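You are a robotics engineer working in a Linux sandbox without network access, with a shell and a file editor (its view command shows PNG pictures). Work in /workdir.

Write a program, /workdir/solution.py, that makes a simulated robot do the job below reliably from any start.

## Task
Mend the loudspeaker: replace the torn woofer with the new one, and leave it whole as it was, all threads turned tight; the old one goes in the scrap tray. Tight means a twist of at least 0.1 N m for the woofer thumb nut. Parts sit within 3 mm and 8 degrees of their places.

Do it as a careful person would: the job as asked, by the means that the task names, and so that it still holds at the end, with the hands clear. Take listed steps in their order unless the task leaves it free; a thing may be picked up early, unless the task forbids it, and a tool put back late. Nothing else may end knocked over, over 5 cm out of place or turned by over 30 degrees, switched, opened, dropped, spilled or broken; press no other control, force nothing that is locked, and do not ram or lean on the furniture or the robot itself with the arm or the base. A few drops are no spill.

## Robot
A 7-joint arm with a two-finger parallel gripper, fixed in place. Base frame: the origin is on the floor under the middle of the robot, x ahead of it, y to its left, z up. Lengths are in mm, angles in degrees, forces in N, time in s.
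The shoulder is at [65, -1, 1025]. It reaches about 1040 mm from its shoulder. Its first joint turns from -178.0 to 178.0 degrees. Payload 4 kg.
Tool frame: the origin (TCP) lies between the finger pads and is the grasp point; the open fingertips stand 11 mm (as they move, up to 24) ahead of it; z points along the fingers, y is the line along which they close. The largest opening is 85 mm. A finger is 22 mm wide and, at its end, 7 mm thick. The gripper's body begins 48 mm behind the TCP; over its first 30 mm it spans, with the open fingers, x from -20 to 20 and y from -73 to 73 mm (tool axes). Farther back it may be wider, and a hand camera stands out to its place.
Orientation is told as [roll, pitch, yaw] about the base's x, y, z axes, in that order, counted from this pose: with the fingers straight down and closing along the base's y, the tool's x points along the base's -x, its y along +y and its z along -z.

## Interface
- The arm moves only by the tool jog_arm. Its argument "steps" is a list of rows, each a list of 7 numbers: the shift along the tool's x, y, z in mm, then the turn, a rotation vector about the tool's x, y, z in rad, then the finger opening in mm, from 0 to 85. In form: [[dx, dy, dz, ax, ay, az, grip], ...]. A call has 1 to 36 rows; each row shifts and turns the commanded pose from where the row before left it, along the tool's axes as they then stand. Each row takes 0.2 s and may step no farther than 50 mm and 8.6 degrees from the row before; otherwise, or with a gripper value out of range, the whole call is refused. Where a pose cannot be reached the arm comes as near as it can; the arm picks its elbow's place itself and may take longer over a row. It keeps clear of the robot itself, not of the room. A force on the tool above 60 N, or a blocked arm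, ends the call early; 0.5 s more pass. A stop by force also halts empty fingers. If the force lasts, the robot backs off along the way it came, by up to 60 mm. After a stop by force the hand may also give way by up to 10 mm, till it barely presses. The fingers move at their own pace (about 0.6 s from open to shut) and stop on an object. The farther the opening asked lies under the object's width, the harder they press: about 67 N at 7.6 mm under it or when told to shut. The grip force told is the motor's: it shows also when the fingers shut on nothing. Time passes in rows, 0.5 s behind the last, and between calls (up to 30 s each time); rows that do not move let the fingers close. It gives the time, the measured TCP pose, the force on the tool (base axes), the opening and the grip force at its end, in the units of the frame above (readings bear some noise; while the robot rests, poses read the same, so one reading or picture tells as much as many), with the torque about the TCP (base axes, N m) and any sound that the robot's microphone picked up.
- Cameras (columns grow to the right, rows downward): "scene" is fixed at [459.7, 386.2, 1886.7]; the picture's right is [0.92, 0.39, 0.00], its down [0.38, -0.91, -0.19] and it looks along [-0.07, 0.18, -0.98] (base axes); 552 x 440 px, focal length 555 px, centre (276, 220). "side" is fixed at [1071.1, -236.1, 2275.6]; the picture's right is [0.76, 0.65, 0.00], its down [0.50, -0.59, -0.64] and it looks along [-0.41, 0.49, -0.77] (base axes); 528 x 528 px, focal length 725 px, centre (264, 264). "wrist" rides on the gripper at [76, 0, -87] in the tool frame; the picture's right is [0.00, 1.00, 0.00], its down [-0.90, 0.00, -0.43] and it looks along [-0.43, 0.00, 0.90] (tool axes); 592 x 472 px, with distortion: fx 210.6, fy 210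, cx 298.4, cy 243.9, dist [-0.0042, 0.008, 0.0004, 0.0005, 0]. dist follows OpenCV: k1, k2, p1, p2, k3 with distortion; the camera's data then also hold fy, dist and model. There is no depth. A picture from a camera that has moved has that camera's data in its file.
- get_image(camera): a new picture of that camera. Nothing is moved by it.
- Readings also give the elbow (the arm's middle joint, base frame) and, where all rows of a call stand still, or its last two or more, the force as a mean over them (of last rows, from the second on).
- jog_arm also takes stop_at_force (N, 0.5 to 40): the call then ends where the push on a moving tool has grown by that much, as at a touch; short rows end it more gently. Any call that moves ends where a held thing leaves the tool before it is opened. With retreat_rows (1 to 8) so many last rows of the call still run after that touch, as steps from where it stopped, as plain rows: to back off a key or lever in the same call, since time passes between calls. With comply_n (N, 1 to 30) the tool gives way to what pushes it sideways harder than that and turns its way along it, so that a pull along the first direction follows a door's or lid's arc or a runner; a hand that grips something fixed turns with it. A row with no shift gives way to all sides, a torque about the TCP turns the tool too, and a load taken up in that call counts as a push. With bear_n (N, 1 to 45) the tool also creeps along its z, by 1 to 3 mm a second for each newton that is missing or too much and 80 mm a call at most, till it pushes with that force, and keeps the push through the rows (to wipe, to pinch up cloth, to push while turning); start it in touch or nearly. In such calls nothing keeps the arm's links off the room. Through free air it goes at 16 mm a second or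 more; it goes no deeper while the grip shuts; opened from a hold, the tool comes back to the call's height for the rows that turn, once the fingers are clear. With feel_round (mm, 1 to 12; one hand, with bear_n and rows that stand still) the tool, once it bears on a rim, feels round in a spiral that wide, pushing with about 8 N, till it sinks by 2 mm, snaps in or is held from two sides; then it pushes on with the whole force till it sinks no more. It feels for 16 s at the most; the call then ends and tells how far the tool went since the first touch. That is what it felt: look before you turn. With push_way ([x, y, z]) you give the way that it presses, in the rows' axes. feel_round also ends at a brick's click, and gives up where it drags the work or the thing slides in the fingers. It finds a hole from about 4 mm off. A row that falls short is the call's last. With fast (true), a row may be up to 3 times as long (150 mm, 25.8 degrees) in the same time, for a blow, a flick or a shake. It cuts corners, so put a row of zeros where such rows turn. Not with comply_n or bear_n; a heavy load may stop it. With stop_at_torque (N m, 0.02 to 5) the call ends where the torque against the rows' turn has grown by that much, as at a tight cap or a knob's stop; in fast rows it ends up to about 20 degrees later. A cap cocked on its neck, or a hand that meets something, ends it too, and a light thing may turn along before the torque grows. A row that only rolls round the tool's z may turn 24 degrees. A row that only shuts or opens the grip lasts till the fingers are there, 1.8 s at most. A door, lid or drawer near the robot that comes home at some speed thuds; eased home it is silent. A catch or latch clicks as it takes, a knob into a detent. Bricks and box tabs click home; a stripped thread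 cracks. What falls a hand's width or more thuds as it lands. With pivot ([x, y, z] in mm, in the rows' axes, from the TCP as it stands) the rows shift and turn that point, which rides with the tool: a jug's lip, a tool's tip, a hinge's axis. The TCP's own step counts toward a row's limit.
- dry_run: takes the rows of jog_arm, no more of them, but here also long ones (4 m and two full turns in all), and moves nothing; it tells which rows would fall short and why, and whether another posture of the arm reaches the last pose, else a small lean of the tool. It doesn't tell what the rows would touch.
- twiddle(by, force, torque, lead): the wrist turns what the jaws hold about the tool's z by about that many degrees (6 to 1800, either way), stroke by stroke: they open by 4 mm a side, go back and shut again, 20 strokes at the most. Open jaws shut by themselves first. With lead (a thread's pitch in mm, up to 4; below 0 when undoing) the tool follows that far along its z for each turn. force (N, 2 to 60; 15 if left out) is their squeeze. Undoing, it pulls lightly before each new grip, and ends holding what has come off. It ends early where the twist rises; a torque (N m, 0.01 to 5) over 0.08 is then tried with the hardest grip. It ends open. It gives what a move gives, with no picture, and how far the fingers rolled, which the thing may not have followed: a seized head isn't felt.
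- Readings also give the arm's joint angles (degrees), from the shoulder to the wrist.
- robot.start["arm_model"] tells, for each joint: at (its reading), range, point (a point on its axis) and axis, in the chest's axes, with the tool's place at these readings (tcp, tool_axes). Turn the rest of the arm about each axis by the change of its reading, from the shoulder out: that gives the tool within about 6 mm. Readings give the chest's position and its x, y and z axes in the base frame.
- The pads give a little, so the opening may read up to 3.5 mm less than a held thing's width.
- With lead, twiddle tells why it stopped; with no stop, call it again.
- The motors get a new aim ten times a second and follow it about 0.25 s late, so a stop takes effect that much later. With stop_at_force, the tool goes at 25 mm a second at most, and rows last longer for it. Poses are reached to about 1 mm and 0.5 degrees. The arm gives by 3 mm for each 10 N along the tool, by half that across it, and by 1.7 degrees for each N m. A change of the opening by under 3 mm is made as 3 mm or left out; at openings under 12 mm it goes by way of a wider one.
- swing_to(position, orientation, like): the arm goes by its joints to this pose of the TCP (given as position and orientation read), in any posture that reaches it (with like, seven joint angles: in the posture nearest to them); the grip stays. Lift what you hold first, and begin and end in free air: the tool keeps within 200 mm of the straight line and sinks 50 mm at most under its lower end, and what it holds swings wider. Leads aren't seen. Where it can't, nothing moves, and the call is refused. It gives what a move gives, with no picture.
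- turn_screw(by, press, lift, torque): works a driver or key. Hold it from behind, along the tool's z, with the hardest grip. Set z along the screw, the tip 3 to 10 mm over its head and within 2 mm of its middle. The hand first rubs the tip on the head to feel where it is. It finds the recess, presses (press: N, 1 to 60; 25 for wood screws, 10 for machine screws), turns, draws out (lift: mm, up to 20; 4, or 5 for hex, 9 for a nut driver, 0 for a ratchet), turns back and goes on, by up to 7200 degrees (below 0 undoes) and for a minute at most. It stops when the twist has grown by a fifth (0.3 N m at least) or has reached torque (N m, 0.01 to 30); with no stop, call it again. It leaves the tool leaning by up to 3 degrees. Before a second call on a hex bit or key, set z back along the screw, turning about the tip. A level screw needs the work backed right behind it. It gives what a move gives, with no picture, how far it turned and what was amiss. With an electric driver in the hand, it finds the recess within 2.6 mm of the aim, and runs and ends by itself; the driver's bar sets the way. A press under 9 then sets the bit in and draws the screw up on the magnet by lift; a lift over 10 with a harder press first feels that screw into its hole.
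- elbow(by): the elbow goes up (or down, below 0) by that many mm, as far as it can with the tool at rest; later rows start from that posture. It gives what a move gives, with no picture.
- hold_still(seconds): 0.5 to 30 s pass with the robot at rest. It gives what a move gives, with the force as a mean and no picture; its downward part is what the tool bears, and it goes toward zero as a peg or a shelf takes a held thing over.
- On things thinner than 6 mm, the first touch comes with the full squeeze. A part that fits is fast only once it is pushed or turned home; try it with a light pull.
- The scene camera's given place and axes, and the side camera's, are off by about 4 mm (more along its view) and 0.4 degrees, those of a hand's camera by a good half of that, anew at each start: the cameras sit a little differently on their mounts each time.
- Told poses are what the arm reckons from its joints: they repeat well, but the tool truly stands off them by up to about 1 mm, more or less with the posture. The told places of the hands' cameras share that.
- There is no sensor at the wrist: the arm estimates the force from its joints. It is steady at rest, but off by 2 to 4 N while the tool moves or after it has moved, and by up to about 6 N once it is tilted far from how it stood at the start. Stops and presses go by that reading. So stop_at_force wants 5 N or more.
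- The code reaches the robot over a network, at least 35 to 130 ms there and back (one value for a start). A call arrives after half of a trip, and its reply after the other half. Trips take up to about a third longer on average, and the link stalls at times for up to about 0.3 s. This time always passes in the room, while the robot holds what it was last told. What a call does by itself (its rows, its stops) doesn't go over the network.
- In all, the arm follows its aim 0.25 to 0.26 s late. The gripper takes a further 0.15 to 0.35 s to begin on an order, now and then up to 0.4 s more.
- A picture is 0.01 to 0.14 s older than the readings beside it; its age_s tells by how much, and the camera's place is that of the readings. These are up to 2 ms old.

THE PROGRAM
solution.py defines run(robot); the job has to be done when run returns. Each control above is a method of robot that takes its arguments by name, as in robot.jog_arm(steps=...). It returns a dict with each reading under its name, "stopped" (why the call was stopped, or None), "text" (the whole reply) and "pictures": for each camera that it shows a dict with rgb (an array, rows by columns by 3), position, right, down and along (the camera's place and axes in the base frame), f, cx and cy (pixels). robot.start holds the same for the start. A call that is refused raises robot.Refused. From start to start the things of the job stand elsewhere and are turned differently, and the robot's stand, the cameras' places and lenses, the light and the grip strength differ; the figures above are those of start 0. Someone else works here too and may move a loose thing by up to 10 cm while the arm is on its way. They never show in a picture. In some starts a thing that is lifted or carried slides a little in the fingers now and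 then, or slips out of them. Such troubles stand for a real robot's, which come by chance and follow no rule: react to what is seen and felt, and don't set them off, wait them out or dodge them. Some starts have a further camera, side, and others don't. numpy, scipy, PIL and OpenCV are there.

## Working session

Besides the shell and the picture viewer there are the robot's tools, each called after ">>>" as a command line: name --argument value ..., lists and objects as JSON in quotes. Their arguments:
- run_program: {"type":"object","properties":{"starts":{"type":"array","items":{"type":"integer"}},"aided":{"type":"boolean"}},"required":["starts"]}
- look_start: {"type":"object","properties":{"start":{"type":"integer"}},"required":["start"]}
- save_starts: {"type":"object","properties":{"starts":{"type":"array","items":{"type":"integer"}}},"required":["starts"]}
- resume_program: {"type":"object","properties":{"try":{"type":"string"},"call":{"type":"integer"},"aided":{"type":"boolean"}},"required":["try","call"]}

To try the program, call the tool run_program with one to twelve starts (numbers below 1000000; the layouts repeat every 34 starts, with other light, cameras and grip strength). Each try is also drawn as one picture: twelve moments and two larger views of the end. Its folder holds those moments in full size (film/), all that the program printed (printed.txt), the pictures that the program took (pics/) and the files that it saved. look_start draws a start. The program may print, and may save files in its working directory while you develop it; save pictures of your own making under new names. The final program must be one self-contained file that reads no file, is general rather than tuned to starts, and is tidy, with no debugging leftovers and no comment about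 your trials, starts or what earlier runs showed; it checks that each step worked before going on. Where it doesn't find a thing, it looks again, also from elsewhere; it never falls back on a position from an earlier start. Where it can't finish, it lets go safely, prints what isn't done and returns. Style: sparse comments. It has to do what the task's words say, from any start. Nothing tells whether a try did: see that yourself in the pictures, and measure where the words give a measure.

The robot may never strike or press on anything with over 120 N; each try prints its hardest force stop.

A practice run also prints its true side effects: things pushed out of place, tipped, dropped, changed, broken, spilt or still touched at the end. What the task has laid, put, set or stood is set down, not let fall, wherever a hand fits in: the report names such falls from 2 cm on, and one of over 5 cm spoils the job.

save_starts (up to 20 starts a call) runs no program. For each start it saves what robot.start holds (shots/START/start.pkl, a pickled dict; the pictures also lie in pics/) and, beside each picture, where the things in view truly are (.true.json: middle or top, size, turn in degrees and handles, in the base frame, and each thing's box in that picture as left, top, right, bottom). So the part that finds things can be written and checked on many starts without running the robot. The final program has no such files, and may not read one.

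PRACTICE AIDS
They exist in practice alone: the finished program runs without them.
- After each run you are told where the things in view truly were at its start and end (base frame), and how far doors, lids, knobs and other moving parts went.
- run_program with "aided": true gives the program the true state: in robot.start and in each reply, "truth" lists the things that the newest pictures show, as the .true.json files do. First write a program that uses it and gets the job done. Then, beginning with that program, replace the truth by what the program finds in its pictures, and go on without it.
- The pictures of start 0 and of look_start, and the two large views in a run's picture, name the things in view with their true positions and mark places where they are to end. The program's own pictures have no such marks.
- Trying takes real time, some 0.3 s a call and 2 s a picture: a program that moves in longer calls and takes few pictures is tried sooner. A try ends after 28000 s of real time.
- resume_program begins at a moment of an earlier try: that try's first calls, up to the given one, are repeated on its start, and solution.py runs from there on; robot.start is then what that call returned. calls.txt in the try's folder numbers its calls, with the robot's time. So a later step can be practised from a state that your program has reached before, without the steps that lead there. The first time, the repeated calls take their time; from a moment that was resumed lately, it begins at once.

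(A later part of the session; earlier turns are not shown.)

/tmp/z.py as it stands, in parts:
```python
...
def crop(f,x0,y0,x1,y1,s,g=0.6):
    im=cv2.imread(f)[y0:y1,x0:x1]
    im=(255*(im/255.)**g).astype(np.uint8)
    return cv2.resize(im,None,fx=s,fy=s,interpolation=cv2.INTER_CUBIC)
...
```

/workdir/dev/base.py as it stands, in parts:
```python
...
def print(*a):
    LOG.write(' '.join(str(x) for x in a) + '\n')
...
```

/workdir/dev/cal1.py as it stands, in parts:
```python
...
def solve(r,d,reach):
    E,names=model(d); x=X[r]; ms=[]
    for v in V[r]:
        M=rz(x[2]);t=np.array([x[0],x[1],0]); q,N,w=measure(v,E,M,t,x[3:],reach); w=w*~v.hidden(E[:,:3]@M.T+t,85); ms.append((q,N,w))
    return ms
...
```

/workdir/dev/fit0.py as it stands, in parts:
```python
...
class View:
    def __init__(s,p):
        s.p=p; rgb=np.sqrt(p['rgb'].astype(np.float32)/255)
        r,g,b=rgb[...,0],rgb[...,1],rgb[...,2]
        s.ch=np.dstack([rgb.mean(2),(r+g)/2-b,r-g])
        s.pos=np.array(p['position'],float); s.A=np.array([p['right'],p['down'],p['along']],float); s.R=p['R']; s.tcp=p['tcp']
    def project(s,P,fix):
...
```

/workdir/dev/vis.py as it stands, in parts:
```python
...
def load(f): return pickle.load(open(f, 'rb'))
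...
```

```bash
cd /workdir && cat > src/a_vision.py <<'E'
"""Replace the torn woofer of a loudspeaker.

Poses are 4x4 matrices in the base frame. The speaker's frame lies on its top, in the middle of the
woofer, with x toward the tweeter; a fitted guard and a fitted woofer have that same frame.
"""
import cv2
import numpy as np
from scipy.spatial.transform import Rotation


def pose(x=0.0, y=0.0, z=0.0, yaw=0.0, tilt=(0.0, 0.0)):
    """A turn about z, then a tilt (rotation vector about x and y, degrees), at x, y, z."""
    T = np.eye(4)
    T[:3, :3] = (Rotation.from_rotvec([*tilt, 0], degrees=True)
                 * Rotation.from_rotvec([0, 0, yaw], degrees=True)).as_matrix()
    T[:3, 3] = x, y, z
    return T


def parts(T):
    """The arguments of pose that give T."""
    axis = np.array([-T[1, 2], T[0, 2]])
    tilt = axis / max(np.linalg.norm(axis), 1e-9) * slant(T)
    level = pose(tilt=-tilt) @ T
    return (*T[:3, 3], np.degrees(np.arctan2(level[1, 0], level[0, 0])), tilt)


def slant(T):
    return np.degrees(np.arccos(np.clip(T[2, 2], -1, 1)))


def wrap(angle, period=360.0):
    return (angle + period / 2) % period - period / 2


def apply(T, points):
    return np.asarray(points, float) @ T[:3, :3].T + T[:3, 3]


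def shifted(T, x=0.0, y=0.0, z=0.0):
    return pose(x, y, z) @ T


def between(A, B):
    return np.linalg.inv(A) @ B


def apart(A, B):
    return np.linalg.norm(A[:3, 3] - B[:3, 3])


# ---------------------------------------------------------------- the parts' outlines
# A row is a point of an edge: place, outward normal, height of the wall under it, +1 where the
# inside is the brighter side and -1 where it is the darker, and the colour channel that shows it.

GREY, YELLOW, RED = range(3)
CORNERS = [(1, 1), (1, -1), (-1, -1), (-1, 1)]
STUD = 52.0


def edge_rows(xy, z, out, wall, sign, channel):
    n = len(xy)
    return np.column_stack([xy, np.full(n, z), np.broadcast_to(out, (n, 2)), np.zeros(n),
                            np.tile([wall, sign, channel], (n, 1))])


def ring(x, y, z, radius, n, wall=0.0, sign=1, channel=GREY):
    """A round edge; a radius below zero makes it a hole's."""
    a = (np.arange(n) + 0.5) * 2 * np.pi / n
    out = np.column_stack([np.cos(a), np.sin(a)])
    return edge_rows([x, y] + radius * out, z, out, wall, sign, channel)


def side(a, b, z, n, wall=0.0, sign=1, channel=GREY):
    """A straight edge with the inside on its left."""
    d = np.subtract(b, a)
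    xy = a + d * (np.arange(n)[:, None] + 0.5) / n
    return edge_rows(xy, z, [d[1], -d[0]] / np.linalg.norm(d), wall, sign, channel)


def box(x0, x1, y0, y1, z, nx, ny, **kind):
    c = [(x0, y0), (x1, y0), (x1, y1), (x0, y1)]
    return np.vstack([side(c[i], c[(i + 1) % 4], z, (nx, ny)[i % 2], **kind) for i in range(4)])


TWEETER = ring(130, 0, 3.3, 31.4, 40)
PANEL = box(-88, 168, -83, 83, 0, 30, 16, sign=-1, channel=RED)
SOCKETS = np.vstack([ring(76 * a, 80 * b, 5.2, r, 16) for a, b in CORNERS for r in (7.4, -4.2)])
SPEAKER = np.vstack([TWEETER, PANEL, SOCKETS])
GUARD = np.vstack([box(x - 4, x + 4, -73, 73, 37, 0, 16, wall=8) for x in (-76, -38, 0, 38, 76)]
                  + [box(-81, 81, y - 5, y + 5, 38, 20, 2, wall=10) for y in (-80, 80)])
FLANGE = np.vstack([box(-63, 63, -63, 63, 3, 12, 12), ring(0, 0, 11, 52.3, 40, wall=8, sign=-1),
                    ring(0, 0, 11, -43.7, 40, wall=7, sign=-1)]
                   + [ring(STUD * a, STUD * b, 3, -3.5, 10) for a, b in CORNERS])
CONE = ring(0, 0, 11, -43.7, 40, wall=7, sign=-1, channel=YELLOW)
NUT = np.vstack([ring(0, 0, 20, 8.8, 24), ring(0, 0, 20, -2.5, 12)])
TRAY = box(-83, 83, -83, 83, 20, 16, 16, wall=20, channel=RED)


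def moved(model, T):
    return np.column_stack([apply(T, model[:, :3]), model[:, 3:6] @ T[:3, :3].T, model[:, 6:]])


def outline(model, T, eye):
    """Points, outward normals and tangents of a model at T, as its outline shows from eye."""
    P, out = apply(T, model[:, :3]), model[:, 3:6] @ T[:3, :3].T
    faces_eye = ((eye - P) * out).sum(1) > 0
    return P - np.outer(model[:, 6] * faces_eye, T[:3, 2]), out, np.cross(T[:3, 2], out)


# ---------------------------------------------------------------- pictures

def finger_tip(gap):
    return np.interp(gap, [26, 40, 60, 85], [24, 22.3, 19, 11])


class View:
    """A picture without lens distortion. Those of the wrist camera know the tool's pose too."""

    def __init__(self, picture, tool=None, gap=None):
        self.K = np.array([[picture['f'], 0, picture['cx']],
                           [0, picture.get('fy', picture['f']), picture['cy']], [0, 0, 1]], float)
        rgb = np.sqrt(np.asarray(picture['rgb'], np.float32) / 255)
        self.clear = np.ones(rgb.shape[:2], np.uint8)
        if picture.get('dist') is not None:
            lens = np.array(picture['dist'], float)
            rgb, self.clear = cv2.undistort(rgb, self.K, lens), cv2.undistort(self.clear, self.K, lens)
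        r, g, b = cv2.split(rgb)
        self.image = cv2.merge([(r + g + b) / 3, (r + g) / 2 - b, r - g])
        self.told = np.eye(4)
        self.told[:3] = np.column_stack([picture[k] for k in ('right', 'down', 'along', 'position')])
        self.tool = tool
        if tool is not None:
            self.mask_gripper(gap)
        self.clear = cv2.erode(self.clear, np.ones((7, 7), np.uint8), borderValue=0)
        self.camera = self.told

    def mask_gripper(self, gap):
        y, tip = gap / 2, finger_tip(gap)
        hulls = [[(x, w, z) for x in (-30, 26) for w in (-45, 45) for z in (-48, -80)]]
        for s in (-1, 1):
            hulls.append([(x, s * w, z) for x in (-13, 14) for w in (y - 1, y + 10) for z in (tip, -60)])
            hulls.append([(x, s * w, z) for x in (-16, 16)
                          for w, z in ((y, tip - 40), (y + 22, tip - 36), (80, -66), (y, -75))])
        for hull in hulls:
            corners = self.project(apply(self.tool, hull), self.told)
            cv2.fillConvexPoly(self.clear, cv2.convexHull(corners.astype(np.int32)), 0)

    def mounted(self, error):
        """The camera's pose, given the error of its mount (mm and degrees, tool axes)."""
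        if self.tool is None:
            return self.told
        R = self.tool[:3, :3]
        camera = shifted(self.told, *(R @ error[:3]))
        camera[:3, :3] = Rotation.from_rotvec(R @ error[3:], degrees=True).as_matrix() @ camera[:3, :3]
        return camera

    def project(self, points, camera=None):
        camera = self.camera if camera is None else camera
        q = (points - camera[:3, 3]) @ camera[:3, :3] @ self.K.T
        return q[..., :2] / np.maximum(q[..., 2:], 1.0)

    def sample(self, image, uv):
        uv = uv.astype(np.float32)
        return cv2.remap(image, uv[..., 0], uv[..., 1], cv2.INTER_LINEAR)

    def edge_maps(self, centre, half, cell, spread, channels):
        """Per channel and direction, how clearly an edge runs there on the level plane through centre."""
        g = np.arange(-half, half + cell, cell)
        uv = self.project(np.dstack([*np.meshgrid(g, g), np.zeros((len(g),) * 2)]) + centre)
        plan, clear = self.sample(self.image, uv), self.sample(self.clear, uv) > 0
        maps = np.zeros((3, 16, len(g), len(g)), np.float32)
        reach = np.ones((2 * int(round(spread / cell)) + 1,) * 2, np.uint8)
        for c in channels:
            smooth = cv2.GaussianBlur(plan[..., c], (0, 0), 0.8)
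            gy, gx = np.gradient(smooth)
            size = np.sqrt(gx ** 2 + gy ** 2 + 0.008 ** 2)
            for k in range(16):
                fall = -(gx * np.cos(k * np.pi / 8) + gy * np.sin(k * np.pi / 8)) / size
                best = cv2.dilate((np.clip(fall, 0, 1) ** 4 * clear).astype(np.float32), reach)
                maps[c, k] = np.where(clear, cv2.GaussianBlur(best, (0, 0), 0.6 * spread / cell), 0.25)
        return maps

    def find_edges(self, model, T, reach):
        """Looks across each point of the outline for its edge, up to reach pixels away."""
        P, out, along = outline(model, T, self.camera[:3, 3])
        uv = self.project(P)
        tangent = self.project(P + 0.3 * along) - uv
        tangent /= np.maximum(np.linalg.norm(tangent, axis=1, keepdims=True), 1e-9)
        normal = tangent[:, ::-1] * [1, -1]
        normal *= np.sign(((self.project(P + 0.3 * out) - uv) * normal).sum(1, keepdims=True))
        s, rows = np.arange(-reach - 1, reach + 1.1, 0.5), np.arange(len(P))
        across = uv[:, None] + normal[:, None] * s[:, None]
        profile = sum(self.sample(self.image, across + k * tangent[:, None]) for k in (-1, 0, 1)) / 3
        profile = profile[rows, :, model[:, 8].astype(int)] * model[:, 7:8]
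        fall, s = profile[:, :-2] - profile[:, 2:], s[2:-2]
        before, at, after = fall[:, :-2], fall[:, 1:-1], fall[:, 2:]
        peak = at * ((at >= before) & (at > after))
        i = np.argmax(peak * np.exp(-0.5 * (s / reach) ** 2), 1)
        a, b, c = before[rows, i], at[rows, i], after[rows, i]
        offset = np.clip(s[i] + 0.25 * (a - c) / np.minimum(a - 2 * b + c, -1e-6), -reach, reach)
        visible = self.sample(self.clear, uv[:, None])[:, 0] > 0
        weight = visible * np.clip((peak[rows, i] - 0.01) / 0.03, 0, 1)
        return apply(np.linalg.inv(T), P), uv + normal * offset[:, None], normal, weight, offset, visible


def search(views, model, turns, places, spread, keep=1):
    """Tries each of the turns at each of the places; gives the poses whose outlines match best."""
    places = np.asarray(places, np.float32)
    model = model[::max(1, len(model) // 90)]
    centre = (places.min(0) + places.max(0)) / 2 + [0, 0, np.median(model[:, 2])]
    half = np.ptp(places[:, :2], axis=0).max() / 2 + 1.3 * np.abs(model[:, :2]).max() + 10
    cell, channel = spread / 2, model[:, 8].astype(int)
    score = np.zeros((len(turns), len(places)), np.float32)
    for view in views:
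        maps, eye = view.edge_maps(centre, half, cell, spread, set(channel)), view.camera[:3, 3]
        n = maps.shape[-1]
        origin = ((eye - centre)[:2] + half) / cell + 0.5
        for i, turn in enumerate(turns):
            P, out, along = outline(model, shifted(turn, *places.mean(0)), eye)
            ray = P - eye
            normal = np.cross(along, ray)[:, :2]
            normal *= (np.sign((np.cross(along, ray) * out).sum(1)) * model[:, 7])[:, None]
            layer = channel * 16 + np.round(np.arctan2(normal[:, 1], normal[:, 0]) * 8 / np.pi).astype(int) % 16
            x, y, z = (np.add.outer(places[:, k] - places[:, k].mean(), ray[:, k].astype(np.float32))
                       for k in range(3))
            scale = np.float32((centre[2] - eye[2]) / cell) / np.minimum(z, -1)
            u, v = (np.clip(q * scale + np.float32(o), 0, n - 1).astype(np.int32) for q, o in zip((x, y), origin))
            score[i] += maps.ravel()[(layer * n + v) * n + u].mean(1)
    best = []
    for index in np.argsort(-score, axis=None)[:400 * keep]:
        T = shifted(turns[index // len(places)], *places[index % len(places)])
        if all(apart(T, B) > 4 * spread or np.abs(T[:3, :3] - B[:3, :3]).max() > 0.4 for B in best):
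            best.append(T)
            if len(best) == keep:
                break
    return best


def grid(centre, half, step, heights=(0,)):
    g = np.arange(-(half // step), half // step + 1) * step
    return np.array([(x, y, z) for x in g for y in g for z in heights if np.hypot(x, y) <= half]) + centre


LEVEL = (50, 50, 1e-3, 1e-3, 1e-3, 20)
FREE = (50, 50, 50, 20, 20, 20)


def fit(views, model, start, leeway=LEVEL, reach=5, mount=None):
    """Pulls the model onto the pictures' edges; leeway is the doubt in each of its six freedoms.

    Gives the pose and the share of the outline that matches. With mount, the error of the wrist
    camera's mount is solved for as well and written back into it.
    """
    def place(x):
        T = shifted(start, *x[:3])
        T[:3, :3] = Rotation.from_rotvec(x[3:6], degrees=True).as_matrix() @ T[:3, :3]
        return T

    def misses(x):
        T = place(x)
        return np.concatenate([
            ((view.project(apply(T, P), None if mount is None else view.mounted(x[6:])) - uv) * normal).sum(1)
            for view, (P, uv, normal, *_) in zip(views, found)])

    x, doubt = np.zeros(6), np.array(leeway, float)
    if mount is not None:
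        x, doubt = np.r_[x, mount], np.r_[doubt, 3, 3, 4, 0.3, 0.3, 0.3]
    for width in (*np.geomspace(reach, 2, 6), 2, 2):
        found = [view.find_edges(model, place(x), round(width)) for view in views]
        weight = np.concatenate([f[3] for f in found])
        for _ in range(2):
            r = misses(x)
            J = np.column_stack([misses(x + 1e-3 * d) - r for d in np.eye(len(x))]) / 1e-3
            w = weight / (1 + (r / (0.25 * width)) ** 2)
            x = x - np.linalg.solve(J.T @ (J * w[:, None]) + np.diag(doubt ** -2.0), J.T @ (w * r) + x / doubt ** 2)
        if mount is not None:
            mount[:] = x[6:]
            for view in views:
                view.camera = view.mounted(mount)
    hits = (weight * (np.abs(misses(x)) < 1.0)).sum()
    return place(x), hits / max(sum(f[5].sum() for f in found), 0.5 * len(views) * len(model))
E
cat > dev/lib.py <<'E'
import sys, json, glob, pickle, time
import numpy as np, cv2
np.set_printoptions(suppress=True, precision=2, linewidth=170)
exec(open('/workdir/src/a_vision.py').read())
def wview(f, gap=85, mount=None):
    p = pickle.load(open(f, 'rb')); T = np.eye(4); T[:3,:3] = p['R']; T[:3,3] = p['tcp']
    v = View(p, T, gap); v.truth = p.get('truth'); v.rgb = p['rgb']
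    if mount is not None: v.camera = v.mounted(mount)
    return v
def tr(v, name): return [t for t in v.truth if t['name'] == name]
def draw(v, items, s=2, crop=None):
    g = v.rgb if v.tool is None else None
    im = np.clip(v.image[..., 0:1] + 0 * v.image, 0, 1)
    L, Y, R = cv2.split(v.image); b = L - 2 * Y / 3; rg = b + Y; im = np.dstack([b, rg - R / 2, rg + R / 2])
    im = (255 * np.clip(im, 0, 1) ** 1.3).astype(np.uint8); im[v.clear == 0, 0] = np.maximum(im[v.clear == 0, 0], 110)
    im = cv2.resize(im, None, fx=s, fy=s, interpolation=cv2.INTER_CUBIC)
    for (m, T), col in zip(items, [(0,255,0),(0,0,255),(255,255,0),(255,0,255)]*5):
        for p in v.project(outline(m, T, v.camera[:3,3])[0]):
            if np.abs(p).max() < 3000: cv2.circle(im, tuple(int(c) for c in (p + .5) * s), 1, col, -1)
    if crop: im = im[crop[1]*s:crop[3]*s, crop[0]*s:crop[2]*s]
    return im
def mont(f, ims, cols):
    h = max(i.shape[0] for i in ims); w = max(i.shape[1] for i in ims); W = np.zeros((h * -(-len(ims) // cols), w * cols, 3), np.uint8)
    for k, i in enumerate(ims): W[k//cols*h:k//cols*h+i.shape[0], k%cols*w:k%cols*w+i.shape[1]] = i
    cv2.imwrite(f, W)
def show(T): p = parts(T); return np.round([*p[:4], *p[4]], 2)
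E
cat > dev/t_coarse.py <<'E'
exec(open('dev/lib.py').read())
WHOLE=np.vstack([GUARD,PANEL,TWEETER])
for n in range(34):
    s=pickle.load(open(f'shots/{n}/start.pkl','rb'))
    T={}
    for f in glob.glob(f'shots/{n}/pics/*.true.json'):
        for t in json.load(open(f))['things']: T[t['name']]=t
    g=T['speaker guard']; out=[]
    for cam in ('scene','side'):
        if cam not in s['pictures']: continue
        v=View(s['pictures'][cam]); t0=time.time()
        places=grid([60,0,859],850,6); places=places[np.hypot(places[:,0]-60,places[:,1])>300]
        places=places[v.sample(v.clear,v.project(places)[None][:,:32000].reshape(-1,1,2))[:,0]>0] if len(places)<32000 else places[np.concatenate([v.sample(v.clear,v.project(c)[None])[0]>0 for c in np.array_split(places,4)])]
        c=search([v],WHOLE,[pose(yaw=a) for a in range(0,360,6)],places,3.5,keep=4)
        r=[fit([v],WHOLE,x,reach=4) for x in c]; r.sort(key=lambda x:-x[1]); p=parts(r[0][0])
        out.append(f"{cam} {len(places)} {time.time()-t0:.1f}s err {p[0]-g['centre'][0]:.0f} {p[1]-g['centre'][1]:.0f} {wrap(p[3]-g['yaw']):.1f} q {[round(float(x[1]),2) for x in r]}")
    print(n,' | '.join(out))
E
python3 dev/t_coarse.py
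```

```text
0 scene 13756 1.7s err 1 6 0.0 q [0.88, 0.71, 0.64, 0.6] | side 20686 2.3s err 1 -6 -0.2 q [0.85, 0.69, 0.63, 0.6]
1 scene 13090 1.4s err -3 4 0.4 q [0.89, 0.7, 0.61, 0.53] | side 19634 2.2s err -1 -3 -0.4 q [0.79, 0.65, 0.58, 0.57]
2 scene 14574 1.5s err -5 -5 -0.3 q [0.92, 0.71, 0.62, 0.51] | side 11815 1.1s err 9 1 -0.3 q [0.75, 0.59, 0.57, 0.56]
3 scene 14639 1.6s err -1 -6 -0.0 q [0.86, 0.7, 0.61, 0.6] | side 21325 2.3s err -1 -5 -0.1 q [0.81, 0.68, 0.63, 0.62]
4 scene 13820 1.5s err 2 -7 -0.3 q [0.85, 0.7, 0.61, 0.59] | side 20105 2.2s err -4 2 -0.4 q [0.76, 0.66, 0.58, 0.57]
5 scene 16791 1.7s err -7 4 0.0 q [0.59, 0.55, 0.51, 0.49] | side 26856 2.4s err -9 -8 -0.4 q [0.9, 0.71, 0.63, 0.62]
6 scene 16385 1.6s err -3 9 0.0 q [0.92, 0.7, 0.65, 0.57] | side 21968 2.3s err 1 -4 0.1 q [0.77, 0.68, 0.62, 0.59]
7 scene 24363 2.2s err -16 13 -0.1 q [0.7, 0.64, 0.59, 0.57] | side 25384 2.6s err -3 -6 0.2 q [0.85, 0.85, 0.66, 0.58]
8 scene 19181 1.9s err 7 -1 -0.0 q [0.79, 0.64, 0.57, 0.56] | side 29261 2.9s err -3 -2 -0.4 q [0.68, 0.54, 0.45, 0.35]
9 scene 13542 1.5s err 5 3 -0.0 q [0.87, 0.7, 0.6, 0.53] | side 21859 2.3s err 0 3 0.0 q [0.87, 0.69, 0.59, 0.59]
10 scene 13991 1.4s err -6 3 -0.1 q [0.94, 0.73, 0.66, 0.58] | side 16373 1.6s err 4 1 -0.3 q [0.86, 0.67, 0.62, 0.59]
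11 scene 14581 1.5s err 2 5 -0.1 q [0.94, 0.72, 0.67, 0.6] | side 19227 1.8s err 1 2 -0.1 q [0.91, 0.72, 0.66, 0.65]
12 scene 22205 2.3s err -2 -3 0.0 q [0.8, 0.67, 0.61, 0.6] | side 29511 2.8s err -8 10 -0.2 q [0.79, 0.63, 0.6, 0.58]
13 scene 13923 1.5s err -8 -2 0.1 q [0.93, 0.71, 0.66, 0.58] | side 8947 1.0s err -2 -3 -0.5 q [0.7, 0.46, 0.44, 0.44]
14 scene 16269 1.6s err -11 0 -0.2 q [0.84, 0.84, 0.66, 0.59] | side 20486 2.0s err -2 -2 -0.0 q [0.85, 0.7, 0.6, 0.59]
15 scene 15289 1.6s err -0 2 -0.1 q [0.92, 0.69, 0.61, 0.59] | side 28131 2.8s err 3 -4 -0.2 q [0.91, 0.72, 0.65, 0.63]
16 scene 15952 1.7s err -10 2 -0.2 q [0.9, 0.69, 0.63, 0.54] | side 24625 2.5s err 5 5 -0.3 q [0.75, 0.59, 0.56, 0.55]
17 scene 21117 2.1s err -5 -0 -0.0 q [0.87, 0.66, 0.56, 0.51] | side 24502 2.5s err -1 1 -0.2 q [0.89, 0.71, 0.65, 0.65]
18 scene 23696 2.3s err -2 -6 0.3 q [0.82, 0.69, 0.63, 0.63] | side 30806 3.0s err -5 -12 0.2 q [0.8, 0.67, 0.61, 0.59]
19 scene 20017 2.0s err -3 4 0.2 q [0.82, 0.72, 0.62, 0.62] | side 22277 2.5s err -0 2 0.2 q [0.67, 0.57, 0.54, 0.45]
20 scene 20695 2.2s err -5 7 -0.2 q [0.87, 0.71, 0.62, 0.62] | side 26639 3.0s err 3 5 -0.4 q [0.91, 0.72, 0.65, 0.64]
21 scene 21895 2.2s err 1 -5 -0.4 q [0.66, 0.6, 0.55, 0.53] | side 20470 2.0s err 2 -5 -0.2 q [0.84, 0.65, 0.57, 0.57]
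22 scene 15459 1.6s err 5 1 -0.1 q [0.91, 0.69, 0.6, 0.51] | side 23818 2.7s err -5 1 -0.0 q [0.83, 0.65, 0.61, 0.59]
23 scene 20705 2.3s err -3 -6 -0.4 q [0.76, 0.76, 0.61, 0.55] | side 37255 3.6s err 3 -1 -0.0 q [0.78, 0.64, 0.59, 0.57]
24 scene 14550 1.6s err 3 -9 -0.0 q [0.92, 0.73, 0.66, 0.53] | side 21056 2.3s err 4 2 -0.1 q [0.86, 0.69, 0.59, 0.58]
25 scene 27450 3.1s err 7 -15 -0.2 q [0.76, 0.65, 0.61, 0.57] | side 34282 3.5s err -13 3 0.2 q [0.6, 0.57, 0.5, 0.49]
26 scene 16943 1.7s err 2 -3 -0.5 q [0.83, 0.66, 0.58, 0.47] | side 12108 1.2s err -5 0 0.0 q [0.7, 0.55, 0.47, 0.42]
27 scene 13250 1.5s err -3 5 0.3 q [0.89, 0.71, 0.66, 0.53] | side 13776 1.6s err 1 -3 -0.0 q [0.8, 0.6, 0.5, 0.45]
28 scene 13709 1.5s err -1 -3 0.1 q [0.86, 0.67, 0.6, 0.5] | side 22891 2.6s err 9 1 -0.2 q [0.84, 0.68, 0.62, 0.62]
29 scene 20176 2.3s err 10 -7 -0.2 q [0.88, 0.69, 0.6, 0.59] | side 34315 3.6s err -18 6 -0.6 q [0.77, 0.67, 0.66, 0.64]
30 scene 13879 1.6s err -1 11 0.2 q [0.93, 0.7, 0.62, 0.5] | side 19769 2.1s err 1 5 0.1 q [0.89, 0.71, 0.64, 0.63]
31 scene 20825 2.1s err -0 -6 -0.3 q [0.87, 0.66, 0.61, 0.4] | side 18308 2.0s err 4 3 -0.2 q [0.9, 0.7, 0.6, 0.49]
32 scene 14601 1.6s err 6 3 -0.3 q [0.93, 0.93, 0.69, 0.62] | side 22172 2.3s err -2 3 -0.3 q [0.85, 0.67, 0.59, 0.57]
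33 scene 24204 2.7s err 7 1 -0.2 q [0.86, 0.71, 0.66, 0.65] | side 21683 2.2s err 2 4 0.1 q [0.73, 0.57, 0.56, 0.53]
```

```bash
cd /workdir && cat > dev/t_fine.py <<'E'
exec(open('dev/lib.py').read())
NUTS=np.vstack([moved(NUT,pose(STUD*a,STUD*b,3)) for a,b in CORNERS])
ims=[]; stats={}
def resid(name,views,model,T):
    for v in views:
        P,uv,N,w,off,vis=v.find_edges(model,T,2)
        Pw,out,_=outline(model,T,v.camera[:3,3]); k=((v.project(Pw+out*.1)-v.project(Pw))*N).sum(1)/.1
        face=((v.camera[:3,3]-Pw)*out).sum(1)>0
        for f in (0,1):
            m=(w>.5)&(face==f); stats.setdefault((name,f),[[],0]); stats[name,f][0]+=list((off/k)[m]); stats[name,f][1]+=(vis&(face==f)).sum()
MOUNT={}
for r in [2,10,12,19,27,31]:
    G=[wview(f'runs/007_start{r}/g{i}.pkl') for i in range(4)]; S=[wview(f'runs/007_start{r}/s{i}.pkl') for i in range(3)]
    t=tr(G[0],'speaker guard')[0]; T0=pose(*t['centre'][:2],859,t['yaw'])
    m=np.zeros(6); T,q=fit(G,np.vstack([GUARD,PANEL,TWEETER]),T0,reach=9,mount=m)
    m2=np.zeros(6); T2,q2=fit(S,np.vstack([SPEAKER,NUTS,FLANGE[:128]]),T0,reach=9,mount=m2)
    m3=np.zeros(6); T3,q3=fit(S,np.vstack([SPEAKER]),T0,reach=9,mount=m3)
    print(r,show(between(T0,T))[:4],m,round(q,2),'|',show(between(T0,T2))[:4],m2,round(q2,2),'|',show(between(T0,T3))[:4],m3,round(q3,2))
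    MOUNT[r]=m2
    for v in G+S: v.camera=v.mounted(m2)
    T,_=fit(G,np.vstack([GUARD,PANEL,TWEETER]),T0)
    resid('bars',G,GUARD[:160],T); resid('rails',G,GUARD[160:],T)
    for n,mm in dict(tw=TWEETER,panel=PANEL,so=SOCKETS[:16],si=SOCKETS[16:32],nut=moved(NUT[:24],pose(52,52,3)),nh=moved(NUT[24:],pose(52,52,3)),fl=FLANGE[:48],uo=FLANGE[48:88],ui=FLANGE[88:128]).items(): resid(n,S,mm,T2)
    if r in(2,31): ims+= [draw(G[2],[(GUARD,T)],2,(100,40,500,400)),draw(S[0],[(np.vstack([SPEAKER,NUTS,FLANGE]),T2)],2,(100,40,500,400))]
for k,(x,n) in stats.items():
    if x: print(k,round(len(x)/n,2),np.percentile(x,[20,50,80]))
pickle.dump(MOUNT,open('dev/mount7.pkl','wb'))
mont('m1.png',ims,2)
E
python3 dev/t_fine.py
```

```text
2 [ 0.81 -0.08  0.    0.57] [-2.26  0.21  1.42 -0.29 -0.14 -0.42] 0.64 | [ 0.57  0.03 -0.    0.15] [-2.75  1.23  0.87  0.02 -0.02 -0.01] 0.84 | [0.61 0.01 0.   0.13] [-2.49  1.58  0.74  0.1  -0.12 -0.02] 0.79
10 [0.48 0.94 0.   0.11] [-2.21 -1.03  5.92 -0.15 -0.02 -0.18] 0.62 | [ 0.33  0.73  0.   -0.06] [-2.48 -0.03  5.54  0.09 -0.02  0.  ] 0.82 | [ 0.37  0.68  0.   -0.05] [-2.02  0.09  5.4   0.14 -0.19 -0.  ] 0.79
12 [-0.38  0.73 -0.    0.12] [ 2.79  0.2  -5.73 -0.15  0.01 -0.09] 0.67 | [-0.34  0.52 -0.    0.1 ] [ 2.5   1.15 -6.37  0.11  0.11 -0.02] 0.86 | [-0.33  0.46 -0.    0.11] [ 2.79  1.17 -6.46  0.12  0.01 -0.02] 0.82
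19 [ 0.75  0.53  0.   -0.02] [-4.18 -0.72  2.56  0.07  0.24  0.04] 0.63 | [ 0.75  0.42 -0.    0.08] [-4.5   0.2   1.85  0.4   0.34 -0.02] 0.82 | [0.81 0.38 0.   0.06] [-4.23  0.57  1.77  0.49  0.24 -0.01] 0.76
27 [-0.35  0.33 -0.    0.2 ] [ 1.83  0.8  -1.88 -0.07 -0.11 -0.07] 0.64 | [-0.29 -0.37 -0.    0.14] [ 1.34  0.46 -2.23 -0.04  0.02 -0.02] 0.86 | [-0.25 -0.48 -0.    0.14] [ 1.54  0.55 -2.28 -0.03 -0.05 -0.02] 0.8
31 [ 1.17  0.64  0.   -0.06] [-1.42 -1.8   2.08 -0.19 -0.17 -0.05] 0.66 | [ 1.1   0.53  0.   -0.19] [-1.46 -1.28  1.74 -0.05 -0.17  0.05] 0.87 | [ 1.18  0.51  0.   -0.17] [-1.33 -1.2   1.65 -0.02 -0.23  0.03] 0.83
('bars', 0) 0.97 [-0.01  0.25  0.58]
('bars', 1) 0.75 [-0.52 -0.28  0.03]
('rails', 0) 0.7 [-0.62 -0.26 -0.  ]
('rails', 1) 0.51 [-1.03 -0.32  0.13]
('tw', 0) 1.0 [-0.2  -0.06  0.09]
('tw', 1) 1.0 [-0.29  0.09  1.29]
('panel', 0) 0.66 [-0.46 -0.17  0.04]
('so', 0) 1.0 [-0.19  0.02  0.18]
('so', 1) 1.0 [-0.07  0.11  0.28]
('si', 0) 0.99 [-0.02  0.12  0.33]
('si', 1) 1.0 [-0.32 -0.18 -0.01]
('nut', 0) 0.98 [-0.11  0.16  0.35]
('nut', 1) 1.0 [-0.08  0.17  0.39]
('nh', 0) 1.0 [0.01 0.15 0.41]
('nh', 1) 1.0 [-0.35 -0.18  0.  ]
('fl', 0) 0.86 [-0.19  0.03  0.3 ]
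('fl', 1) 1.0 [-0.    0.21  0.39]
('uo', 0) 0.91 [-0.29  0.    0.28]
('uo', 1) 0.8 [-0.55 -0.36 -0.17]
('ui', 0) 0.63 [-0.33 -0.2  -0.02]
('ui', 1) 0.98 [-0.34 -0.08  0.27]
```

View /workdir/m1.png

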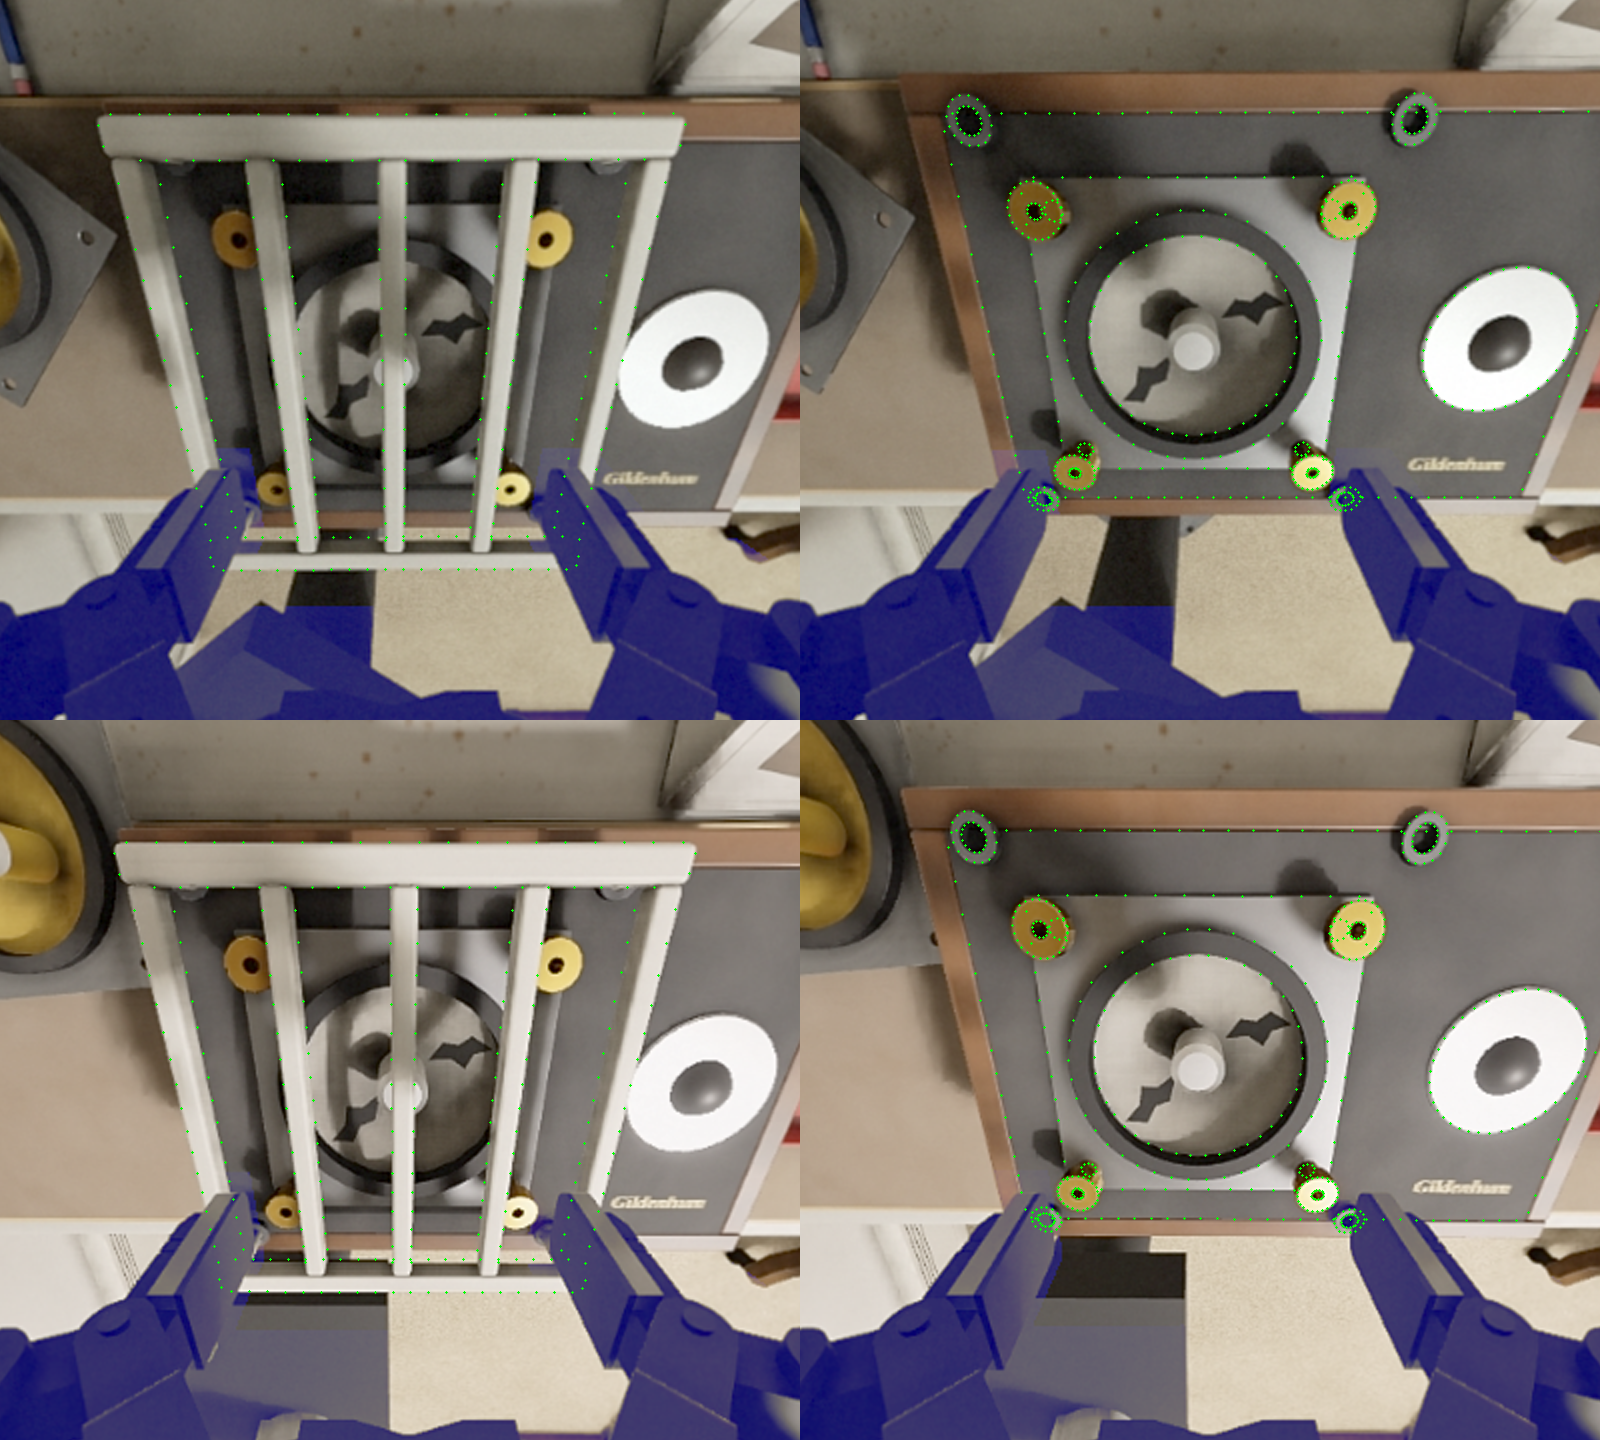

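```bash
cd /workdir && cat > dev/t_gdim.py <<'E'
exec(open('dev/lib.py').read())
from scipy.optimize import least_squares
MOUNT=pickle.load(open('dev/mount7.pkl','rb'))
def gm(d):
    return np.vstack([box(x - d[0], x + d[0], -73, 73, d[1], 0, 16, wall=d[2]) for x in (-2*d[8], -d[8], 0, d[8], 2*d[8])]+ [box(-d[3], d[3], y - d[4], y + d[4], d[5], 20, 2, wall=d[6]) for y in (-d[7], d[7])])
d=np.array([4,37,8,81,5,38,10,80,38.])
D=[]
for r in MOUNT:
    G=[wview(f'runs/007_start{r}/g{i}.pkl',85,MOUNT[r]) for i in range(4)]
    t=tr(G[0],'speaker guard')[0]; D.append([G,pose(*t['centre'][:2],859,t['yaw'])])
for it in range(4):
    F=[]
    for e in D:
        e[1],q=fit(e[0],gm(d),e[1],reach=3); F+=[(v,e[1],v.find_edges(gm(d),e[1],2)) for v in e[0]]
    def res(d):
        m=gm(d); return np.concatenate([((v.project(outline(m,T,v.camera[:3,3])[0])-f[1])*f[2]).sum(1)*f[3] for v,T,f in F])
    d=least_squares(res,d,loss='cauchy',f_scale=.4).x; print(d,q,np.percentile(np.abs(res(d)),[70,90]))
for r,e in zip(MOUNT,D):
    m=np.zeros(6); T,q=fit(e[0],np.vstack([gm(d)]),e[1],reach=9,mount=m); m2=np.zeros(6); T,q2=fit(e[0],np.vstack([gm(d),TWEETER]),e[1],reach=9,mount=m2); print(m-MOUNT[r],q,m2-MOUNT[r],q2)
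E
python3 dev/t_gdim.py
```

```text
[ 4.04 37.67  7.79 81.    4.97 37.7   7.98 79.89 37.99] 0.7182469340290065 [0.33 0.69]
[ 4.05 37.67  7.73 81.03  4.98 37.61  7.74 79.91 37.99] 0.7562143798950703 [0.34 0.7 ]
[ 4.05 37.67  7.73 81.05  4.98 37.56  7.67 79.93 37.99] 0.7559759461321296 [0.34 0.71]
[ 4.05 37.67  7.73 81.07  4.99 37.51  7.61 79.95 37.99] 0.7561324675139465 [0.34 0.7 ]
[ 0.19 -0.33  0.05 -0.1  -0.04 -0.3 ] 0.7331704955852358 [ 0.24 -0.54  0.04 -0.16 -0.07 -0.32] 0.7576557226225938
[-0.02 -0.53 -0.14 -0.08  0.07 -0.14] 0.7400951008487683 [-0.04 -0.53 -0.19 -0.08  0.08 -0.14] 0.756542160850926
[ 0.07 -0.48  0.12 -0.12 -0.07 -0.  ] 0.7757825625163538 [ 0.07 -0.43  0.1  -0.11 -0.07  0.03] 0.7971577306014037
[ 0.01 -0.77  0.19 -0.27 -0.02  0.1 ] 0.7381506490152936 [ 0.01 -0.42  0.17 -0.18 -0.01  0.15] 0.7603886070877615
[-0.39  0.74 -0.6   0.14  0.19 -0.16] 0.7273513910800876 [-0.33  0.76 -0.56  0.1   0.16  0.02] 0.7495893671319118
[-0.03 -0.2   0.05 -0.03 -0.02 -0.04] 0.7582145495051061 [-0.07 -0.2   0.03 -0.04 -0.   -0.04] 0.7787844753777593
```

```bash
cd /workdir && python3 - <<'E'
s=open('src/a_vision.py').read()
s=s.replace("box(x - 4, x + 4, -73, 73, 37, 0, 16, wall=8)","box(x - 4, x + 4, -73, 73, 37.7, 0, 16, wall=7.7)").replace("38, 20, 2, wall=10)","37.7, 20, 2, wall=7.7)")
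s=s.replace("NUT = np.vstack([ring(0, 0, 20, 8.8, 24)","NUT = np.vstack([ring(0, 0, 20, 8.9, 24)")
open('src/a_vision.py','w').write(s)
E
cat > dev/t_hand.py <<'E'
exec(open('dev/lib.py').read())
MOUNT=pickle.load(open('dev/mount7.pkl','rb'))
DOWN=np.diag([-1.,1,-1,1])
GG=pose(0,0,45,-90)@DOWN; GW=pose(0,0,19,-90)@DOWN
ims=[]
for r in MOUNT:
    print('==',r)
    for i in range(5):
        v=wview(f'runs/007_start{r}/h{i}.pkl',8,MOUNT[r]); T0=v.tool@np.linalg.inv(GG)
        T,q=fit([v],GUARD,T0,(3,3,3,3,3,3),reach=8); print('  g',show(between(T0,T)),round(q,2),end='\n')
    for i in (3,4,5):
        v=wview(f'runs/007_start{r}/w{i}.pkl',22,MOUNT[r]); T0=v.tool@np.linalg.inv(GW)
        T,q=fit([v],np.vstack([FLANGE,CONE]),T0,(3,3,3,3,3,3),reach=8); print('  w',show(between(T0,T)),round(q,2))
        if i==4 and r in(2,12): ims.append(draw(v,[(np.vstack([FLANGE]),T)],2,(100,100,500,400)))
    v=wview(f'runs/007_start{r}/w0.pkl',85,MOUNT[r]); t=tr(v,'new woofer')[0]; t0=time.time()
    W=np.vstack([FLANGE,CONE,CONE])
    c=search([v],W,[pose(yaw=a) for a in range(0,90,5)],grid(np.array([*t['centre'][:2],809])+[40,-30,0],120,4),3,keep=3)
    rr=sorted([fit([v],W,x) for x in c],key=lambda x:-x[1]); print('  new',show(rr[0][0]),t['centre'],t['yaw']%90,[round(float(x[1]),2) for x in rr],round(time.time()-t0,1))
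    if r in(2,12): ims.append(draw(v,[(W,rr[0][0])],2,(100,20,500,320)))
    v=wview(f'runs/007_start{r}/q0.pkl',24,MOUNT[r]); t=tr(v,'speaker guard')[0]; t0=time.time()
    c=search([v],GUARD,[pose(yaw=a) for a in range(0,180,4)],grid(np.array([*t['centre'][:2],755])+[20,-30,0],120,4),3,keep=5)
    rr=sorted([fit([v],GUARD,x,(50,50,5,3,3,20),8) for x in c],key=lambda x:-x[1]); print('  parked',show(rr[0][0]),t['centre'],t['yaw']%180,t['tilt'],[round(float(x[1]),2) for x in rr],round(time.time()-t0,1))
    if r in(2,12): ims.append(draw(v,[(GUARD,rr[0][0])],2,(100,60,500,360)))
mont('m1.png',ims,3)
E
python3 dev/t_hand.py
```

```text
== 2
  g [0.4  0.8  0.23 0.23 0.22 0.16] 0.73
  g [0.34 1.54 0.98 0.14 0.41 0.16] 0.66
  g [-0.36  0.93 -0.07  0.19  0.43  0.2 ] 0.58
  g [ 1.11  0.71 -0.75  0.49  0.95 -0.29] 0.38
  g [ 0.74  0.18 -0.23  0.13  0.15  0.07] 0.55
  w [-1.07  0.77  2.66  0.38  0.54 -0.05] 0.67
  w [ 0.54 -0.5  -0.5   0.47  0.35 -0.57] 0.68
  w [ 1.9  -0.55 -1.03  0.21  0.07 -0.62] 0.63
  new [409.63 550.59 809.     3.74  -0.     0.  ] [410.0, 550.0, 790.0] 3.0 [0.54, 0.32, 0.32] 0.1
  parked [181.73 640.09 754.18 135.    -1.78  -1.9 ] [181.0, 641.0, 774.0] 135.0 3 [0.71, 0.6, 0.56, 0.5, 0.49] 0.2
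== 10
  g [-0.25  2.24  0.06 -0.18  0.29  0.17] 0.75
  g [-0.11  2.14  0.55  0.01  0.25  0.09] 0.69
  g [-0.38  2.12 -0.17 -0.01  0.49  0.24] 0.54
  g [ 0.32  2.1  -0.5   0.23  0.67 -0.1 ] 0.36
  g [-0.09  2.37  0.49 -0.04  0.25  0.04] 0.62
  w [-0.58  0.56  0.79 -0.04  0.29 -0.46] 0.7
  w [-0.41  0.53  0.63  0.06  0.2  -0.49] 0.69
  w [ 0.28  0.32  0.32 -0.14 -0.   -0.53] 0.66
  new [417.15 538.58 809.    18.88  -0.     0.  ] [417.0, 537.0, 790.0] 19.0 [0.52, 0.35, 0.31] 0.1
  parked [181.9  639.37 754.08 134.98  -1.84  -1.87] [181.0, 640.0, 774.0] 135.0 3 [0.72, 0.58, 0.55, 0.5, 0.45] 0.2
== 12
  g [ 0.26  1.5   0.61  0.15  0.43 -0.  ] 0.75
  g [ 0.3   1.4   0.36  0.08  0.47 -0.04] 0.64
  g [0.36 1.4  0.03 0.1  0.65 0.11] 0.54
  g [ 1.18  1.06 -0.59  0.11  0.29 -0.87] 0.41
  g [ 0.26  1.71  0.48  0.04  0.3  -0.08] 0.58
  w [ 0.2   0.04 -0.37 -0.23  0.04 -0.44] 0.81
  w [ 0.04 -0.04 -0.23 -0.13  0.01 -0.68] 0.71
  w [ 0.21 -0.27 -0.3  -0.16 -0.16 -0.57] 0.66
  new [324.94 420.27 809.    38.14  -0.     0.  ] [325.0, 420.0, 790.0] 38.0 [0.64, 0.48, 0.45] 0.1
  parked [146.24 604.22 753.59 134.88  -1.93  -1.83] [146.0, 605.0, 774.0] 135.0 3 [0.72, 0.61, 0.55, 0.48, 0.46] 0.2
== 19
  g [-0.03  0.7   0.89  0.01  0.13  0.33] 0.74
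  g [-0.07  1.32  1.3   0.12  0.39  0.19] 0.67
  g [0.07 0.91 1.13 0.11 0.35 0.31] 0.6
  g [0.19 1.01 1.26 0.1  0.22 0.31] 0.38
  g [-0.01  0.55  0.57  0.13  0.23  0.12] 0.64
  w [-0.16  0.65  1.44 -0.37  0.2  -0.3 ] 0.75
  w [ 0.02  0.82  1.11 -0.16  0.23 -0.47] 0.71
  w [-0.48  0.38  1.27 -0.23  0.06 -0.53] 0.64
  new [434.37 470.28 809.    22.77  -0.     0.  ] [434.0, 470.0, 790.0] 23.0 [0.57, 0.37, 0.35] 0.1
  parked [253.93 569.56 754.23 135.03  -1.8   -1.98] [252.0, 570.0, 774.0] 135.0 3 [0.71, 0.57, 0.56, 0.51, 0.44] 0.2
== 27
  g [-0.27 -0.12  0.64  0.07  0.31 -0.24] 0.74
  g [-0.11  0.18  1.37  0.19  0.45 -0.37] 0.7
  g [-0.15  0.19  0.26  0.2   0.49 -0.14] 0.67
  g [ 0.44 -0.97 -0.67  0.17  0.35 -0.94] 0.38
  g [-0.18  0.01  0.59  0.22  0.35 -0.21] 0.6
  w [-0.23 -1.08 -0.73  1.11  0.32  0.03] 0.82
  w [-0.28 -1.13 -1.24  1.22  0.51 -0.35] 0.74
  w [-0.39 -1.39 -0.73  1.06  0.19 -0.37] 0.73
  new [719.74 -12.1  809.    77.2   -0.     0.  ] [720.0, -14.0, 790.0] 77.0 [0.61, 0.38, 0.36] 0.1
  parked [578.45 226.41 753.61  90.39  -2.75  -0.12] [579.0, 227.0, 774.0] 90.0 3 [0.73, 0.61, 0.57, 0.57, 0.48] 0.2
== 31
  g [ 0.52  1.02  0.39 -0.07  0.19  0.03] 0.75
  g [ 0.94  1.43  0.21 -0.1   0.3   0.03] 0.69
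  g [ 0.69  1.15  0.39 -0.14  0.27  0.05] 0.64
  g [ 0.76  1.02  0.47 -0.08  0.37 -0.08] 0.39
  g [ 0.55  1.42  0.17 -0.15  0.19 -0.01] 0.59
  w [ 0.47  0.82 -0.04 -0.36  0.16 -0.39] 0.77
  w [ 0.26  0.84  0.18 -0.42  0.22 -0.22] 0.66
  w [ 0.59  0.9  -0.23 -0.5  -0.04 -0.23] 0.73
  new [ -5.9  580.89 809.     4.42  -0.    -0.  ] [-7.0, 580.0, 790.0] 5.0 [0.55, 0.36, 0.34] 0.1
  parked [-274.19  433.25  753.83  179.67    0.01   -2.65] [-276.0, 432.0, 774.0] 0.0 3 [0.76, 0.76, 0.61, 0.56, 0.52] 0.2
```

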